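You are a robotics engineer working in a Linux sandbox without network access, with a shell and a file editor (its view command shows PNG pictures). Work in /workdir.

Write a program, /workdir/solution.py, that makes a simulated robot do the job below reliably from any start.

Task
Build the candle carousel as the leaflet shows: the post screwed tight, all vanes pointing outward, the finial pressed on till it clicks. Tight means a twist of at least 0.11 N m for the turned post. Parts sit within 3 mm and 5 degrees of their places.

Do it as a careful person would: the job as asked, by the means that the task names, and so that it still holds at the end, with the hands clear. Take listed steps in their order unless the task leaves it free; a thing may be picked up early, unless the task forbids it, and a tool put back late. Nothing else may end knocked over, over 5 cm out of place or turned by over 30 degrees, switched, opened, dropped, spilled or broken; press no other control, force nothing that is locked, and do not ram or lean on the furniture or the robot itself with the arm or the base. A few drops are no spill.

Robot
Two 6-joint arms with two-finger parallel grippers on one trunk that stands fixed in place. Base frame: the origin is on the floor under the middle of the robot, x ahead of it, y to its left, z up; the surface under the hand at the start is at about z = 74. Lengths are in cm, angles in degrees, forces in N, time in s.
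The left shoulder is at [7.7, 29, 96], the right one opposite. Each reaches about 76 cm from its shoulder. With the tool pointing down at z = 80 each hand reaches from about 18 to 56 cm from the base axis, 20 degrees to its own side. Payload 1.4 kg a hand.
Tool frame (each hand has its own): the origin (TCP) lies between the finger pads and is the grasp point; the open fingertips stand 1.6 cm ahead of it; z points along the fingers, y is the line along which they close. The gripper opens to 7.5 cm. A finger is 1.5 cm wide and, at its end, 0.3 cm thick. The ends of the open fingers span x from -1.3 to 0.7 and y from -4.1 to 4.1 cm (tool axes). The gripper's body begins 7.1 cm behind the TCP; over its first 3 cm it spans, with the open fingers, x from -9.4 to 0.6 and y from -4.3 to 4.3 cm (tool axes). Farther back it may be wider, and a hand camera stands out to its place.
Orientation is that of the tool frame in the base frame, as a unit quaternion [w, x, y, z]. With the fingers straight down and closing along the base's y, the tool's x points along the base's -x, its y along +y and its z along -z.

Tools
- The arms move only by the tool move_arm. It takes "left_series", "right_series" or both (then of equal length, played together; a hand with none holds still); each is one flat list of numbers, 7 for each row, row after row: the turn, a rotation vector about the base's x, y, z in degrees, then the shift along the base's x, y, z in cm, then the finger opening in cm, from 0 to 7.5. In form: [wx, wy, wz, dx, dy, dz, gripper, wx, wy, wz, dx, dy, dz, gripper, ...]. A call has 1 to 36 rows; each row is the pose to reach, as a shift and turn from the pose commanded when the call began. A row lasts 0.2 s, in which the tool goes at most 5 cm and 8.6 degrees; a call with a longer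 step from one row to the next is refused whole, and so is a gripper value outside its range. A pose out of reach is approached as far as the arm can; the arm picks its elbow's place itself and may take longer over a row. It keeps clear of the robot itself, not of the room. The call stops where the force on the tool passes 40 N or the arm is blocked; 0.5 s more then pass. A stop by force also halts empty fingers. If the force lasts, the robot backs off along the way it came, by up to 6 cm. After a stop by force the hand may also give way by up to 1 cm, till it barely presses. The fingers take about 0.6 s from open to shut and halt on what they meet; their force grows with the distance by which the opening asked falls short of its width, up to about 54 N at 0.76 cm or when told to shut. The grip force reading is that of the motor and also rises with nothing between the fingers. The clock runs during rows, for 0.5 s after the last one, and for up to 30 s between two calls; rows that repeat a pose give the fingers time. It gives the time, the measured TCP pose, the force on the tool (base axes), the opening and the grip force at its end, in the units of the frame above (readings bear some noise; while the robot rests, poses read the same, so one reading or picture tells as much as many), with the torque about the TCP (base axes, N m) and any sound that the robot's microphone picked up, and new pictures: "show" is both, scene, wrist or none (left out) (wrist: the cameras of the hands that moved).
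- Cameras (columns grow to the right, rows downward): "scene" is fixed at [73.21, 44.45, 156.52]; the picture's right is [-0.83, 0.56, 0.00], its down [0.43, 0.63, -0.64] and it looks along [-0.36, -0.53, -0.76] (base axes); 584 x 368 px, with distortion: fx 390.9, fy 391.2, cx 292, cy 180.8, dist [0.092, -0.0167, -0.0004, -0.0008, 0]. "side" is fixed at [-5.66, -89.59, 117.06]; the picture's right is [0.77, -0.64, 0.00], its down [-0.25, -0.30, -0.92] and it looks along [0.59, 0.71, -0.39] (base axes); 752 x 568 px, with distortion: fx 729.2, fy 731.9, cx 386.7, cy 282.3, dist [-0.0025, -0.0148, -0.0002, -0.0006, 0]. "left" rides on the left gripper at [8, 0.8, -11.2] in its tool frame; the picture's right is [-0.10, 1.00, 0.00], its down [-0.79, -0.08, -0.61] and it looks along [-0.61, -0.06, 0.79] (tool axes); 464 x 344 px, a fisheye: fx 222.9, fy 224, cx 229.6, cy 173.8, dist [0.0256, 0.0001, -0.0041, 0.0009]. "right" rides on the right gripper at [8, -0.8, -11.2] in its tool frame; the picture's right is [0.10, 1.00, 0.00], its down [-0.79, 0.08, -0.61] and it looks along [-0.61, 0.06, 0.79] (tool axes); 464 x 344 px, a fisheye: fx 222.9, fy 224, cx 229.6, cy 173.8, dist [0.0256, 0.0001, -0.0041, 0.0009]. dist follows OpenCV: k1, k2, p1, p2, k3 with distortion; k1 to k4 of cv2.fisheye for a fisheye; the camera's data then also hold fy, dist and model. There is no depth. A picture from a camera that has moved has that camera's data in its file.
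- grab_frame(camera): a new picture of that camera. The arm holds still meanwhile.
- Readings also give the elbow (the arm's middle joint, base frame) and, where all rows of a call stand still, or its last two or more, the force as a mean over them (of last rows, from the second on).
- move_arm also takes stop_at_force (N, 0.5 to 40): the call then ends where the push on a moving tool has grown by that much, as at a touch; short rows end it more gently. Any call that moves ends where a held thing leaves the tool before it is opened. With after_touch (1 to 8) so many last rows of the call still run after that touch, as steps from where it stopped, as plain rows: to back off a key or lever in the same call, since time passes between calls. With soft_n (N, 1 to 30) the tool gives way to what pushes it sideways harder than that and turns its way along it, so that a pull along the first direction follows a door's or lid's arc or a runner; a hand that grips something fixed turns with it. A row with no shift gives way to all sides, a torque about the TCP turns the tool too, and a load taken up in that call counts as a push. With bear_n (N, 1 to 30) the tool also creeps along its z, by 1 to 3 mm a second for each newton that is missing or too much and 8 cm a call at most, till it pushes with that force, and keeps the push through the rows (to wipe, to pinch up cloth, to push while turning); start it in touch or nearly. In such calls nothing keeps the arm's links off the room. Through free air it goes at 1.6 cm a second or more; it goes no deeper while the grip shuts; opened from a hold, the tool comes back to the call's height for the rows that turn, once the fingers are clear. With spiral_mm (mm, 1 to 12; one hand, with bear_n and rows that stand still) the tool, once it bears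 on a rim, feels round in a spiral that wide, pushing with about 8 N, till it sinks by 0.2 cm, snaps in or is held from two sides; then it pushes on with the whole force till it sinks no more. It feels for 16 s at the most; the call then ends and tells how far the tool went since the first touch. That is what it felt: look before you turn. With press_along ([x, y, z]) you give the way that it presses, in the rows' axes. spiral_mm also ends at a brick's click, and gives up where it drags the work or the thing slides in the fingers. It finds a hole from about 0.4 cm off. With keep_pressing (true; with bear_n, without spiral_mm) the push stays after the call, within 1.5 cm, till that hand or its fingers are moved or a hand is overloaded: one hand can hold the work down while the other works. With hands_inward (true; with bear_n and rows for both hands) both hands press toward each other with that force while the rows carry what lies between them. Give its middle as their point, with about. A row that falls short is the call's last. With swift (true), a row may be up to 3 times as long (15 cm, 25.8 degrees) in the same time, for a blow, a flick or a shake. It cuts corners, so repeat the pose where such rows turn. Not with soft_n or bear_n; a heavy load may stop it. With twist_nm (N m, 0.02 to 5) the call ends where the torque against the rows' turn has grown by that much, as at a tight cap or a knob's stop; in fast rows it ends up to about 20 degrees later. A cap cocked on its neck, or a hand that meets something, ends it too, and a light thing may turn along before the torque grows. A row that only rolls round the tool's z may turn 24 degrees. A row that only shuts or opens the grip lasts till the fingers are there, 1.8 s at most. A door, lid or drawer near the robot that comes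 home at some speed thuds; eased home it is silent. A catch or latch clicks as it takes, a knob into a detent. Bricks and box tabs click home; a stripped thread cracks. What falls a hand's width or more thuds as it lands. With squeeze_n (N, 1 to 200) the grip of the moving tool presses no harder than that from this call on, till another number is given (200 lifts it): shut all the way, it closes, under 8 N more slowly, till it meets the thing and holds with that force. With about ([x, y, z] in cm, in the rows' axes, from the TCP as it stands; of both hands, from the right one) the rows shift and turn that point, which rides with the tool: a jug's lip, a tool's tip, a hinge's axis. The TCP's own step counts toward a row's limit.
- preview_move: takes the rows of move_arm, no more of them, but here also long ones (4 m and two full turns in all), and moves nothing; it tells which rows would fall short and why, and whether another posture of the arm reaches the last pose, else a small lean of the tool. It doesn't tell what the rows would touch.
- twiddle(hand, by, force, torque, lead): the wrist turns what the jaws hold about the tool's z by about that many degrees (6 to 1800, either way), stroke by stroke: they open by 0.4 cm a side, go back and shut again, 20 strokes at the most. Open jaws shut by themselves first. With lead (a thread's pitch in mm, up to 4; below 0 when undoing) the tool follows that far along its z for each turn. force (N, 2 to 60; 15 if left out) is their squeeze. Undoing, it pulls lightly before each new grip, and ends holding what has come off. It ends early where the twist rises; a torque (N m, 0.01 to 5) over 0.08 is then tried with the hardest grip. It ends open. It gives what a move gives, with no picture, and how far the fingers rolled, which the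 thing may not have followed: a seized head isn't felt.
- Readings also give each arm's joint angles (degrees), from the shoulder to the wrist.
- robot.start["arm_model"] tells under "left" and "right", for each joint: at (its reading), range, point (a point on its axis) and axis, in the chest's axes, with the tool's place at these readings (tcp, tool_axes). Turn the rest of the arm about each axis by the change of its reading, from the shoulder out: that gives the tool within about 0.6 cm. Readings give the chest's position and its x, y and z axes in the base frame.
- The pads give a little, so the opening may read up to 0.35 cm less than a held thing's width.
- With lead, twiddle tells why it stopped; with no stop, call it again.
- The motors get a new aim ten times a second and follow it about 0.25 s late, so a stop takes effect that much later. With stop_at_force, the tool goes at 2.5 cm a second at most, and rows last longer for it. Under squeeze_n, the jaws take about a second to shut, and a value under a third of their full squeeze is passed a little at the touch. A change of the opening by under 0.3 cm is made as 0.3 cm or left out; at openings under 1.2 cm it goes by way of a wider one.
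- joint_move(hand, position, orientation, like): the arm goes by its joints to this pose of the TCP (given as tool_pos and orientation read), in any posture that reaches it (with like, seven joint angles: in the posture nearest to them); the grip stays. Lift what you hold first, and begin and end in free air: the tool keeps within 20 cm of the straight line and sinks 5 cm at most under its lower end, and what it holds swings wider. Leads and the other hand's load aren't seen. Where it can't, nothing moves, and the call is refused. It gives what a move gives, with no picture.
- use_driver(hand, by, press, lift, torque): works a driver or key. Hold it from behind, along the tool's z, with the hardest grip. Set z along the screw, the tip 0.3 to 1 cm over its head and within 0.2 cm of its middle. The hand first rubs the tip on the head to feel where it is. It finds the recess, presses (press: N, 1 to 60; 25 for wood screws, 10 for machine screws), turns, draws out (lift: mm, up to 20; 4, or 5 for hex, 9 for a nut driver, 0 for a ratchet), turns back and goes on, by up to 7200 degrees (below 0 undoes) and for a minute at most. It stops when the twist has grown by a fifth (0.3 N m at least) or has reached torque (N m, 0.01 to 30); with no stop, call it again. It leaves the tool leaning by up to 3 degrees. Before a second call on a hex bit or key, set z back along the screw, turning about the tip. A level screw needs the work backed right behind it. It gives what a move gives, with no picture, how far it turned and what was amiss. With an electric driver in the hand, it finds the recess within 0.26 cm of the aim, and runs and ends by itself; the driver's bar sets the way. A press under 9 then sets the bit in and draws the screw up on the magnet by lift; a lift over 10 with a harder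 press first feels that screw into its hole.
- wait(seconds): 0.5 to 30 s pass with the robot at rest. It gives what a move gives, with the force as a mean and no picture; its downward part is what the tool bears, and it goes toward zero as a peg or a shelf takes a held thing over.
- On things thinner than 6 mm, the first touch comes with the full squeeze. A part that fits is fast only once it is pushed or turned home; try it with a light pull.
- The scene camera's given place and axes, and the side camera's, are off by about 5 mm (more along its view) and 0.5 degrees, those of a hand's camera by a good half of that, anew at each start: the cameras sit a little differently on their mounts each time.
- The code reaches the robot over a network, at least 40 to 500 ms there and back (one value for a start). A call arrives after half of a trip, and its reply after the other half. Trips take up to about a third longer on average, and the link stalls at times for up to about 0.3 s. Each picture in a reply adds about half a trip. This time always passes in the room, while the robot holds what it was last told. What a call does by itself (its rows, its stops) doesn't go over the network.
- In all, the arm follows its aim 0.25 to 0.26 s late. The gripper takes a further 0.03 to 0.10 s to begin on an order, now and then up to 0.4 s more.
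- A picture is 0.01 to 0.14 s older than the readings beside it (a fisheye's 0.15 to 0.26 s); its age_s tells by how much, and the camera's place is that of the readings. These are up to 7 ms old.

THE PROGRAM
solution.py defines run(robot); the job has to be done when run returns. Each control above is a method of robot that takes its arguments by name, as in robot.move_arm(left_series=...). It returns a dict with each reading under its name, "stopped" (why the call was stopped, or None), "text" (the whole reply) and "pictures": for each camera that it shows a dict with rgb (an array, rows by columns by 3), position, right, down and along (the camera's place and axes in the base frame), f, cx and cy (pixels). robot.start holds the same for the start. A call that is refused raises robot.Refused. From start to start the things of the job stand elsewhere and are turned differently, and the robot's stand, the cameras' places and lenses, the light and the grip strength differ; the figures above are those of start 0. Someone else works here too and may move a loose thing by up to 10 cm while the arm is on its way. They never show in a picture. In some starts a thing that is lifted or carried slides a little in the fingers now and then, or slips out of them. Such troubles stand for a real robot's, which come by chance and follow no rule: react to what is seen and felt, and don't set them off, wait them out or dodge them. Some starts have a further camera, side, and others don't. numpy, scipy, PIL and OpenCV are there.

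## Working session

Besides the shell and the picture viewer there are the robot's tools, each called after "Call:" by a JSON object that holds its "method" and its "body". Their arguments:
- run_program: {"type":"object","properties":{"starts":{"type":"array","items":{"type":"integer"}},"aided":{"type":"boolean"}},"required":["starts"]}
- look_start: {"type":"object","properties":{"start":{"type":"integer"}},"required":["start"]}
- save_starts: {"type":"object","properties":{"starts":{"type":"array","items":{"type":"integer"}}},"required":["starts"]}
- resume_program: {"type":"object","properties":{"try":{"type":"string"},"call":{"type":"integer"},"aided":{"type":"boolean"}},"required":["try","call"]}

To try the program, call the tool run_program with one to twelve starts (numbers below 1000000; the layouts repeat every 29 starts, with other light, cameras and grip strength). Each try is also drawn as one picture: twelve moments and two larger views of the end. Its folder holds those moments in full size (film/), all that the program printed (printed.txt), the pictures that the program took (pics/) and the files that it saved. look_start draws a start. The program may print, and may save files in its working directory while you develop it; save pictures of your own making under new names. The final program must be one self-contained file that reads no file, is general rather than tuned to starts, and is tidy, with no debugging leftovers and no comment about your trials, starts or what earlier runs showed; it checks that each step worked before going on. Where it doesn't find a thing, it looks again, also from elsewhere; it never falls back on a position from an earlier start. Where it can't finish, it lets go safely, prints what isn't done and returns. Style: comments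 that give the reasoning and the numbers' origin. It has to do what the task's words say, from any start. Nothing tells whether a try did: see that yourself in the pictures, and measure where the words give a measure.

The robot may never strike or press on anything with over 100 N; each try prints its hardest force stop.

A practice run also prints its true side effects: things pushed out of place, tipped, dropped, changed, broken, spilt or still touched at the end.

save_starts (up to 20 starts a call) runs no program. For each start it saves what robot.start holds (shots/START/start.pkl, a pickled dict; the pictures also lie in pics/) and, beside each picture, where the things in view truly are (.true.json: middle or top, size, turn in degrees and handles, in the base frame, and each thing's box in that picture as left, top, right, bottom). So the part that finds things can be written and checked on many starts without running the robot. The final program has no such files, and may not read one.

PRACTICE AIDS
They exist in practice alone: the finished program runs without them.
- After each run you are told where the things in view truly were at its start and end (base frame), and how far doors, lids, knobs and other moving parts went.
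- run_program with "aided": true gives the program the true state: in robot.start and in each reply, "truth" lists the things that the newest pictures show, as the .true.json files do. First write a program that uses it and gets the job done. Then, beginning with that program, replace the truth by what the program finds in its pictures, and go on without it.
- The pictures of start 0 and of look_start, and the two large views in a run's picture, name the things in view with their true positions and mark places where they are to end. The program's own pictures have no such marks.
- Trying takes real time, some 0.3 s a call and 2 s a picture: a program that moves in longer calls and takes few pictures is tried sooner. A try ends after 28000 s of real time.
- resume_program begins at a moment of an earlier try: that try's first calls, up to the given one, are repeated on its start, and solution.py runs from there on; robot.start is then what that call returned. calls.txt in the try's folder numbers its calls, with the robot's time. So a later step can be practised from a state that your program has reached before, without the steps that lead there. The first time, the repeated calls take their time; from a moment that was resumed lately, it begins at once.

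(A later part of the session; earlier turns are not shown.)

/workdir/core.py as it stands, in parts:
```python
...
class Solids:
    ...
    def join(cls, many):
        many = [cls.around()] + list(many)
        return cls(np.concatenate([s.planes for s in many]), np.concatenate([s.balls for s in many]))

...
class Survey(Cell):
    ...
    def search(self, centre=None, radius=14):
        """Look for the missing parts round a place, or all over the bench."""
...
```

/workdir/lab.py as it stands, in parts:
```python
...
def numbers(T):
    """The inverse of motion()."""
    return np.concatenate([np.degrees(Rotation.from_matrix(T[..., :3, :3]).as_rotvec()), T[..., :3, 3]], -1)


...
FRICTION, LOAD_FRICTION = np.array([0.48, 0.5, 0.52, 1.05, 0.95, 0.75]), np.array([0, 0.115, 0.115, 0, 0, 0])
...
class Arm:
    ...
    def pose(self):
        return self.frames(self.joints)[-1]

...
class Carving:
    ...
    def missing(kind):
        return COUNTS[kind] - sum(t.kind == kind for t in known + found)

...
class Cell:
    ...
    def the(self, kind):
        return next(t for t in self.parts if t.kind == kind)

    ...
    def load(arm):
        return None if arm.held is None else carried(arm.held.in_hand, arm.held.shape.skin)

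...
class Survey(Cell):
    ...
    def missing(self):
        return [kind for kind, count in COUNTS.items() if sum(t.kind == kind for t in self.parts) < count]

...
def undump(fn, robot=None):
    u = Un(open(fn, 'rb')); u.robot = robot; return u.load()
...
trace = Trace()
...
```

```bash
cd /workdir && cat > t70.py <<'E'
from lab import *
D=[d for d in pickle.load(open('v/servo.pkl','rb')) if d[0][9:] in('2','8','15','17','20') or d[1]=='left']
def ev(gl,glo,gs,gso,clip=.6,LF=LOAD_FRICTION,back=0):
    E=[[] for _ in range(6)]
    for run,h,n,k,a0,r0,a1,r1,tq in D:
        lead=np.array([-FRICTION,FRICTION]); l0=lead.copy()
        for i in range(len(n)):
            d=r1[i]-r0[i]; w=np.sign(d); e=a1[i]-r1[i]; ok=(np.abs(d)>0.04)&(e*w>0)&(np.abs(a1[i]-a0[i])>.03)
            pred=np.where(w>0,lead[1],lead[0])+w*LF*np.abs(tq[i]); miss=e-pred
            ok&=np.abs(miss)<1.5
            small=k[i]==4
            if small:
                for j in np.flatnonzero(ok): E[j].append(miss[j])
            else: ok&=(np.abs(d)>.8)&(k[i]>5)
            g,go=(gs,gso) if small else (gl,glo)
            if not small and k[i]>10: lead+=back*(l0-lead)
            lead+=np.clip(miss,-clip,clip)*ok*np.where(np.array([[-1],[1]])==w,g,go)
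    return np.array([np.sqrt(np.mean(np.minimum(np.square(x),.6))) for x in E]),[len(x) for x in E]
print(ev(0,0,0,0)); print('now',ev(.4,.15,0,0)[0])
for p in ((.1,0,0,0),(.2,.1,0,0),(.2,.1,.3,0),(.2,.1,.5,.1),(.4,.15,.5,.1),(.4,.15,.7,.1),(.4,.3,.7,.3),(.2,.1,.7,.2),(.1,.05,.7,0),(.3,.1,.9,.1)): print(p,ev(*p)[0], ev(*p,back=.3)[0])
E
export OMP_NUM_THREADS=1; python t70.py
```

```text
(array([0.15, 0.48, 0.44, 0.43, 0.26, 0.22]), [130, 409, 221, 445, 548, 970])
now [0.15 0.31 0.46 0.38 0.23 0.27]
(0.1, 0, 0, 0) [0.14 0.32 0.44 0.37 0.23 0.24] [0.14 0.44 0.43 0.4  0.25 0.21]
(0.2, 0.1, 0, 0) [0.15 0.3  0.45 0.38 0.23 0.24] [0.14 0.4  0.44 0.41 0.25 0.22]
(0.2, 0.1, 0.3, 0) [0.14 0.29 0.43 0.37 0.22 0.2 ] [0.14 0.35 0.43 0.38 0.23 0.2 ]
(0.2, 0.1, 0.5, 0.1) [0.14 0.29 0.43 0.37 0.23 0.21] [0.14 0.34 0.42 0.38 0.23 0.2 ]
(0.4, 0.15, 0.5, 0.1) [0.15 0.3  0.45 0.38 0.23 0.22] [0.14 0.33 0.44 0.38 0.23 0.2 ]
(0.4, 0.15, 0.7, 0.1) [0.15 0.3  0.45 0.38 0.23 0.22] [0.14 0.33 0.44 0.38 0.23 0.21]
(0.4, 0.3, 0.7, 0.3) [0.15 0.31 0.45 0.38 0.23 0.22] [0.15 0.34 0.44 0.39 0.24 0.22]
(0.2, 0.1, 0.7, 0.2) [0.14 0.3  0.43 0.37 0.23 0.21] [0.14 0.34 0.42 0.38 0.23 0.21]
(0.1, 0.05, 0.7, 0) [0.14 0.31 0.42 0.38 0.24 0.21] [0.14 0.35 0.42 0.38 0.24 0.21]
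(0.3, 0.1, 0.9, 0.1) [0.15 0.31 0.44 0.38 0.24 0.23] [0.14 0.33 0.43 0.38 0.24 0.22]
```

```bash
cd /workdir && cat > t71.py <<'E'
import re,glob,sys,collections
R=collections.defaultdict(list)
for f in sorted(glob.glob(f'runs/{sys.argv[1]}_start*/trace.txt')):
    s=f.split('start')[1].split('/')[0]; L=open(f).read().split('\n'); n=None
    for i,l in enumerate(L):
        m=re.search(r'\] pick (\w+)',l)
        if m: kind=m[1]
        if '] watch' in l: n=0; k=0; last=None
        if n is None: continue
        if '] off' in l:
            k+=1
            if last=='off': n+=1
            last='off'
        if '] trim' in l: last='trim'
        if '] sink' in l or 'FAILURE' in l:
            R[kind].append((f'{(n+1)//2}'+('!' if 'FAIL' in l else ''),k)); n=None
for k,v in R.items(): print(k,dict(sorted(collections.Counter(a for a,b in v).items())),'looks',sum(b for a,b in v)/len(v))
E
python t71.py 033
```

```text
post {'1': 10, '2': 1} looks 5.0
socket {'1': 21, '2': 8, '3': 5, '3!': 5, '4': 2, '4!': 14, '5!': 2} looks 13.228070175438596
taper {'1': 22, '2': 4, '3': 4} looks 6.2
hub {'1': 6, '2': 1} looks 5.0
vane {'1': 36, '2': 5, '5': 1} looks 5.023809523809524
finial {'1': 5, '2': 1, '4!': 1} looks 7.0
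```

```bash
cd /workdir && cat > t72.py <<'E'
import re,glob,sys,collections
for f in sorted(glob.glob(f'runs/{sys.argv[1]}_start*/trace.txt')):
    s=f.split('start')[1].split('/')[0]; L=open(f).read().split('\n'); n=None
    for i,l in enumerate(L):
        m=re.search(r'\] pick (\w+) (\w+) (\d+)',l)
        if m: kind=m[1]; who=m[2][0]+m[3]
        if '] watch' in l: n=0; last=None; out=[]; w=l
        if n is None: continue
        if '] off' in l:
            o=re.search(r'off \[(.*?)\]',l)[1].split()
            if last=='off' and n%2==0: out.append(f"{p[0]},{p[1]}>{o[0]},{o[1]},{o[2]}".replace('0.','.'))
            if last=='off': n+=1
            last='off'; p=o
        if '] trim' in l: last='trim'
        if '] sink' in l or 'FAILURE' in l:
            if kind==sys.argv[2] and s in sys.argv[3:]: print(s,w.split()[0],who,' | '.join(out[:4]),'!' if 'FAIL' in l else '')
            n=None
E
python t72.py 033 socket 12 10 14 3 2
```

```text
10 [274 l6 -.,-.01>.09,.02,1.11 | .03,.02>-.03,.06,.61 
10 [334 l8 -.05,-.02>.01,-.08,1.05 | -.04,-.01>-.16,-.09,1.07 | -.05,.02>.45,-.07,1.22 | .05,.01>.69,-.45,1.39 !
10 [467 l8 .02,.01>.3,.02,.69 | .02,.08>.34,-.03,.77 | .07,.02>.22,.05,1.08 | -.03,.08>.33,-.06,.84 !
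10 [598 l8 -.03,.05>.11,-.03,.58 
10 [654 r0 .08,-.>.16,.13,.92 
10 [703 r5 -.02,.1>-.09,.15,1.06 | .01,-.04>-.12,.01,1.2 | -.07,.01>-.06,.06,1.04 | .02,.03>-.07,.02,1.14 !
10 [842 r0 -.65,.66>-.56,.71,3.55 | -.35,.8>-.31,.81,3.56 | -.22,.69>-.19,.69,3.74 !
10 [969 r0 1.35,-.02>1.34,-.04,3.39 | 1.41,-.27>1.41,-.32,3.38 | 1.48,-.42>1.52,-.45,3.37 !
12 [247 l6 .07,.09>.05,-.05,1.04 | .02,-.01>.08,.05,1.07 | -.01,-.02>.,.09,1.08 | .06,.06>.08,.01,1.07 !
12 [360 l6 .04,-.01>.04,.04,1.06 | -.03,.04>-.01,.04,1.01 | -.37,-.29>.02,.01,1.04 | -.02,.04>.13,.04,1.12 !
12 [513 l0 -.,.01>-.12,-.02,1.21 | -.16,-.01>-.05,-.79,1.35 | .07,.02>-.14,-.13,1.22 | -.02,-.01>-.04,-.61,1.19 !
12 [625 l0 -.05,-.03>.1,-.24,1.37 | .01,.>.14,.03,1.3 | -.08,.03>-.16,.04,1.36 | -.13,.02>-.13,-.01,1.34 !
12 [756 l6 -.05,.04>.16,.18,1.25 | -.06,.03>.53,.32,1.19 | -.17,-.02>.63,.04,1.23 | -.05,-.07>.36,-.02,1.25 !
12 [889 l6 -.04,-.>.29,.32,1.29 | -.07,-.01>.05,.34,1.21 | .,.01>.44,.16,1.31 | -.06,-.05>.22,.09,1.22 !
12 [1031 l12 .18,-.11>.26,-.06,1.39 | -.12,-.05>.57,.11,1.3 | .08,-.07>.64,.01,1.28 | -.02,.08>3.7,-1.78,1.34 !
12 [1162 l6 .07,-.25>.19,.44,1.27 | .15,-.01>.05,.59,1.26 | .,-.02>.22,.14,1.25 | .02,.2>.02,.07,1.25 !
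14 [272 l6 -.02,.02>-.03,.05,.46 
14 [378 l1 .03,-.02>.01,.08,.25 
14 [488 r0 -.01,-.1>.01,-.03,1.13 | -.01,.03>.21,.42,1.21 | -.1,.11>-.05,.2,1.2 | -.07,.07>-.11,.07,1.25 !
14 [604 r0 .33,.56>-.06,-.09,1.4 | .2,.18>.33,.56,1.85 | .13,.11>-.01,-.11,1.42 !
2 [304 l0 -.,.01>-.01,.03,.28 
2 [352 l3 .01,.07>-.02,.02,.42 
2 [384 l0 -.01,-.04>-.07,.03,1.19 | .15,.11>-.18,.07,1.2 | .02,-.01>-.12,-.11,.66 
2 [467 l3 .03,.05>-.03,.07,.65 
3 [289 l0 -.02,-.07>.23,-.05,1.19 | -.03,-.01>-.01,.08,.72 
3 [340 l10 -.01,-.>-.11,.01,.6 
3 [375 l0 -.08,.15>.1,-.02,1.02 | -.16,-.15>-.14,-.07,1.19 | .,-.17>.15,-.11,1.04 !
3 [493 l0 -.,-.02>.08,-.19,1.12 | -.11,-.01>.1,-.07,1. | .07,.02>.11,-.11,1.11 | .06,-.03>.04,-.1,1.13 !
3 [625 l8 -.01,.>-.04,.21,1.1 | .02,-.>-.,.06,.66 
3 [684 l0 -.08,.31>-.05,.3,1.11 | -.06,-.04>.04,.06,.31 
```

```bash
cd /workdir && cat > sh.py <<'E'
import cv2,sys,os,numpy as np
ims=[]
for a in sys.argv[1:]:
    run,lo,hi,*st=a.split(':'); d=f'runs/{run}/shots'; ns=[n for n in sorted(int(f[:-4]) for f in os.listdir(d)) if int(lo)<=n<=int(hi)][::int(st[0]) if st else 1]
    for n in ns:
        im=cv2.imread(f'{d}/{n}.jpg'); o=np.zeros((260,520,3),np.uint8); o[:,:im.shape[1]]=im[:,:520]; cv2.putText(o,f'{run[9:]}:{n}',(2,14),0,.5,(0,255,255),1); ims.append(o)
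while len(ims)%3: ims.append(ims[0]*0)
cv2.imwrite('v/a.png',np.vstack([np.hstack(ims[i:i+3]) for i in range(0,len(ims),3)]))
E
grep -E "^\[(2[4-7][0-9]|5[12][0-9]|53[0-9]) " runs/033_start12/trace.txt | grep -E "off|watch" | cut -c1-110; python sh.py 033_start12:247:275:2 033_start12:513:545:2 033_start14:488:520:2
```

```text
[247 651s] watch [-17.27  -9.19  12.29]
[249 653s] off [-0.01  0.45  2.36] [-0.15 -0.77  0.21] grip [-0.19 -0.27  0.15  0.    0.    0.08]
[255 658s] off [-0.11  0.05  1.33] [0.29 0.11 0.74] grip [ 0.    0.07 -0.    0.   -0.    0.  ]
[260 663s] off [0.21 0.12 1.47] [ 0.63 -0.73  0.28] grip [-0.   -0.01  0.    0.   -0.    0.  ]
[265 667s] off [0.07 0.09 1.45] [ 0.6  -0.19  0.56] grip [-0.01  0.06  0.01  0.   -0.    0.  ]
[268 670s] off [ 0.05 -0.05  1.04] [-0.03 -0.24  0.15] grip [-0.03 -0.01  0.02  0.    0.    0.  ]
[271 672s] off [-0.01 -0.03  2.27] [-0.01 -0.15 -0.29] grip [ 0.02 -0.01  0.02  0.   -0.    0.02]
[277 677s] off [0.01 0.07 1.36] [ 0.33 -0.03 -0.55] grip [-0.01  0.07  0.01  0.   -0.   -0.  ]
[513 1012s] watch [ -9.17 -23.87   5.97]
[515 1013s] off [-0.2  -0.03  2.6 ] [0.11 1.42 0.99] grip [ 0.08  0.79 -0.   -0.08 -0.    0.01]
[521 1020s] off [-0.09  0.07  1.24] [ 0.16 -0.18 -1.09] grip [ 0.02 -0.02  0.   -0.   -0.    0.  ]
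[526 1025s] off [-0.    0.01  1.31] [ 0.06 -0.76  1.14] grip [ 0.01 -0.03  0.    0.   -0.    0.  ]
[529 1027s] off [-0.12 -0.02  1.21] [-0.15  0.39 -0.43] grip [-0.02 -0.03  0.   -0.   -0.    0.  ]
[532 1031s] off [-0.11  0.    2.28] [ 0.18  0.68 -0.08] grip [-0.06  0.48 -0.01  0.09 -0.   -0.13]
[535 1034s] off [0.12 0.06 1.34] [ 0.05 -0.16  0.61] grip [ 0.09 -0.08 -0.01 -0.   -0.    0.  ]
```

View /workdir/v/a.png

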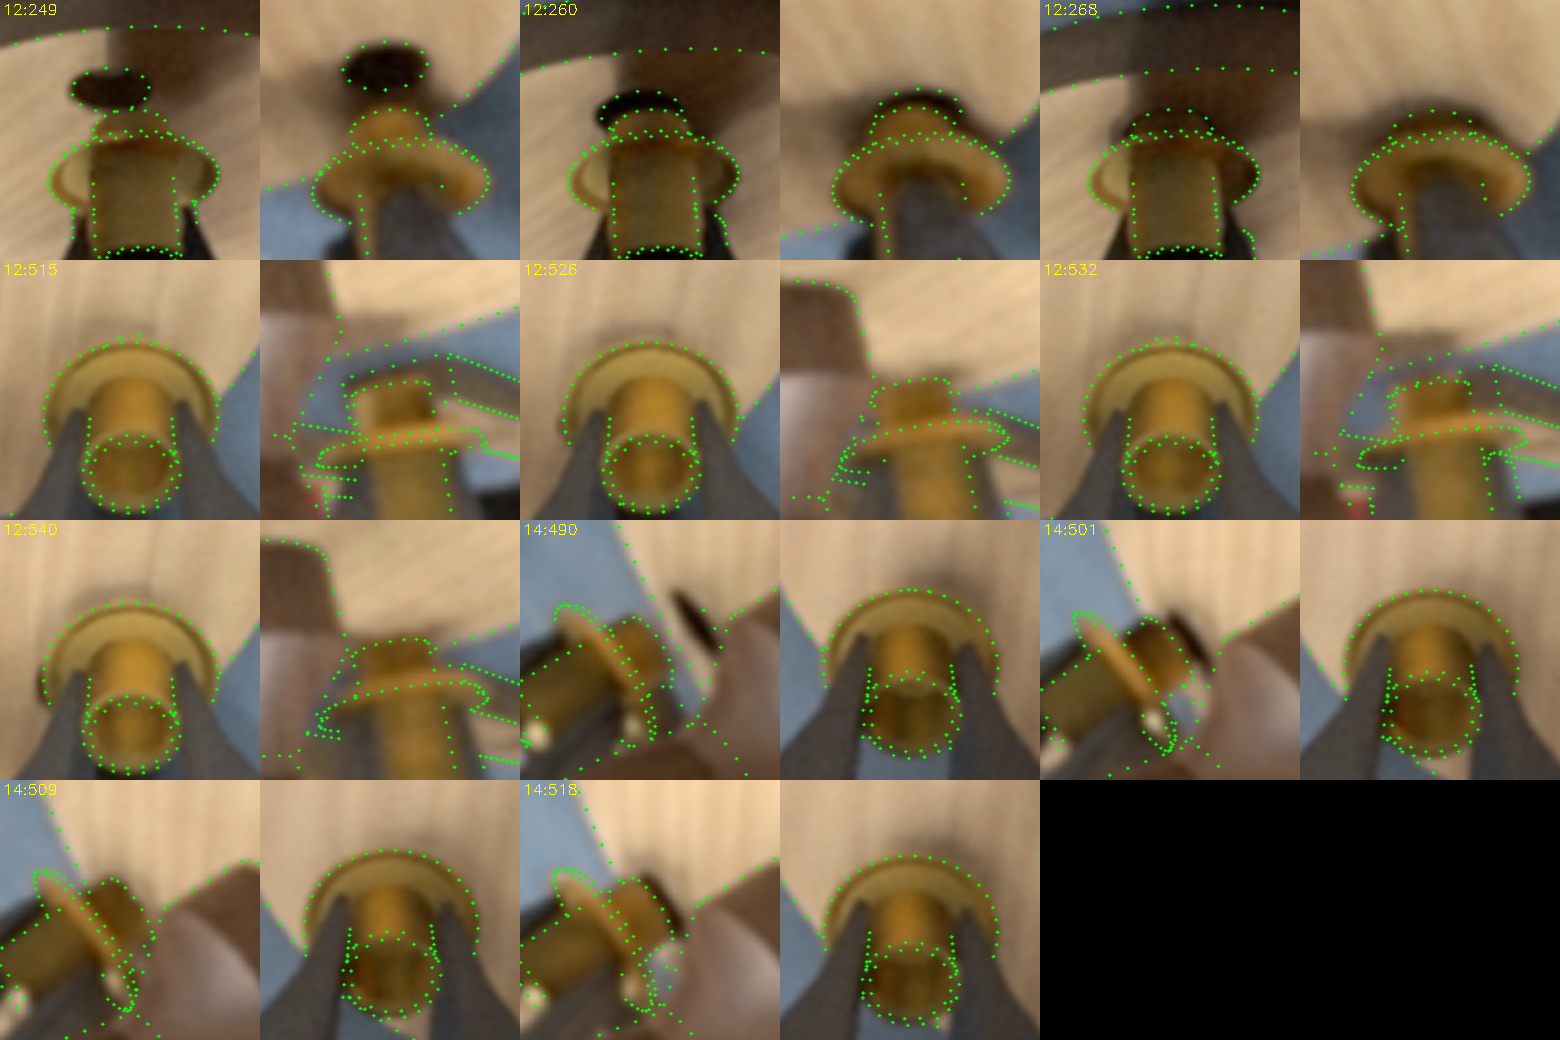

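```bash
cd /workdir && cat > tt.py <<'E'
from lab import *
import glob
for s in sys.argv[1:]:
    fs=sorted(glob.glob(f'runs/033_start{s}/[sf][0-9]*.pkl'),key=lambda f:int(f.split('/')[-1][1:-4]))
    last=None
    for f in fs:
        c=undump(f)
        if not c.post_tight or 'base' in c.missing(): continue
        b=c.the('base'); x=np.r_[b.pose[:2,3],numbers(b.pose)[2],sum(t.host is b for t in c.parts)-1]
        if last is None or np.abs(x-last).max()>.15: print(f.split('/')[-1][:-4],x,end='; ')
        last=x
    print()
E
export OMP_NUM_THREADS=1; python tt.py 14 12 10; grep -E "^\[(4[6-9][0-9]|50[0-9]) " runs/033_start14/trace.txt | grep -E "look|watch|guess" | cut -c1-110
```

```text
s254 [42.73  4.2  41.55  0.  ]; s260 [42.7   4.13 38.17  0.  ]; s293 [42.72  4.16 38.03  1.  ]; s399 [42.72  4.08 38.06  2.  ]; f589 [42.85  4.06 38.51  2.  ]; s600 [42.53  3.75 35.73  2.  ]; f709 [42.65  3.71 35.89  2.  ]; 
s229 [ 42.23  -9.93 -46.87   0.  ]; s235 [ 42.26 -10.15  36.94   0.  ]; f348 [42.42 -9.47 37.72  0.  ]; s357 [ 42.21 -10.15  36.74   0.  ]; f457 [ 42.31 -10.17  37.67   0.  ]; s470 [ 41.8  -11.02  39.55   0.  ]; s482 [ 41.81 -11.02  43.39   0.  ]; s493 [ 41.79 -11.04  45.51   0.  ]; f611 [ 41.79 -10.9   48.72   0.  ]; s622 [ 41.8  -10.99  45.08   0.  ]; f722 [ 41.77 -10.85  45.38   0.  ]; s733 [ 41.82 -11.04  45.27   0.  ]; f857 [ 42.07 -10.79  44.07   0.  ]; s866 [ 41.81 -11.03  43.9    0.  ]; s1011 [ 41.81 -10.99  45.26   0.  ]; f1125 [ 41.88 -10.89  41.78   0.  ]; s1143 [ 42.36 -10.8   42.34   0.  ]; f1258 [ 42.48 -10.61  41.39   0.  ]; 
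s256 [42.41 -9.96 90.27  0.  ]; s262 [ 42.39 -10.11  89.16   0.  ]; s321 [ 42.48 -10.1   89.1    1.  ]; f436 [41.73 -9.96 85.85  1.  ]; s444 [ 42.44 -10.13  88.86   1.  ]; f567 [ 42.29 -10.36  90.82   1.  ]; s595 [ 38.76 -12.19 107.15   1.  ]; s621 [ 38.92 -12.08 109.04   2.  ]; f677 [ 38.85 -12.18 106.35   2.  ]; s689 [ 38.8  -12.31 106.77   2.  ]; f799 [ 38.41 -11.75  98.25   2.  ]; s817 [ 38.92 -10.26 -75.35   2.  ]; f947 [ 38.93 -10.15 -76.73   2.  ]; s966 [ 39.29 -11.02 -78.49   2.  ]; f1074 [ 39.16 -11.05 -78.22   2.  ]; s1100 [ 39.32 -11.06 -81.26   2.  ]; 
[464 842s] guessed socket 0.55 33 35
[464 842s] look socket 0.55 [ 0.37 -0.19  0.53]
[467 850s] look socket 0.59 [ 0.24 -0.05  0.01]
[473 857s] guessed socket 0.54 32 37
[473 857s] look socket 0.54 [ 0.03 -0.02 -0.  ]
[476 863s] look socket 0.73 [-0.15  0.12 -0.  ]
[478 864s] look socket 0.64 [-0.    0.02 -0.  ]
[486 872s] look socket 0.64 [0.08 0.02 0.04]
[488 882s] watch [-5.29 26.2   8.16]
[490 886s] guessed socket 0.53 86 92
[490 886s] look socket 0.65 [ 0.29 -0.19  0.09] base 0.89 [-0.    0.08  0.  ]
[496 894s] look socket 0.62 [ 0.02 -0.06  0.  ] base 0.9 [-0.01  0.04  0.  ]
[501 900s] look socket 0.59 [0.01 0.   0.01] base 0.89 [ 0.01 -0.03  0.  ]
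[506 905s] look socket 0.58 [ 0.01 -0.08 -0.01] base 0.9 [-0.   -0.02  0.  ]
[509 909s] look socket 0.58 [-0.07  0.03 -0.  ] base 0.88 [-0.    0.02  0.  ]
```

```bash
cd /workdir && wc -l src/*.py
```

```text
   198 src/10_geometry.py
   128 src/20_kinematics.py
   128 src/30_arm.py
   209 src/40_shapes.py
   280 src/50_vision.py
   227 src/55_search.py
   282 src/60_cell.py
   175 src/70_survey.py
   108 src/75_grasps.py
   323 src/80_hands.py
   103 src/85_fit.py
   118 src/87_turn.py
   297 src/90_job.py
  2576 total
```

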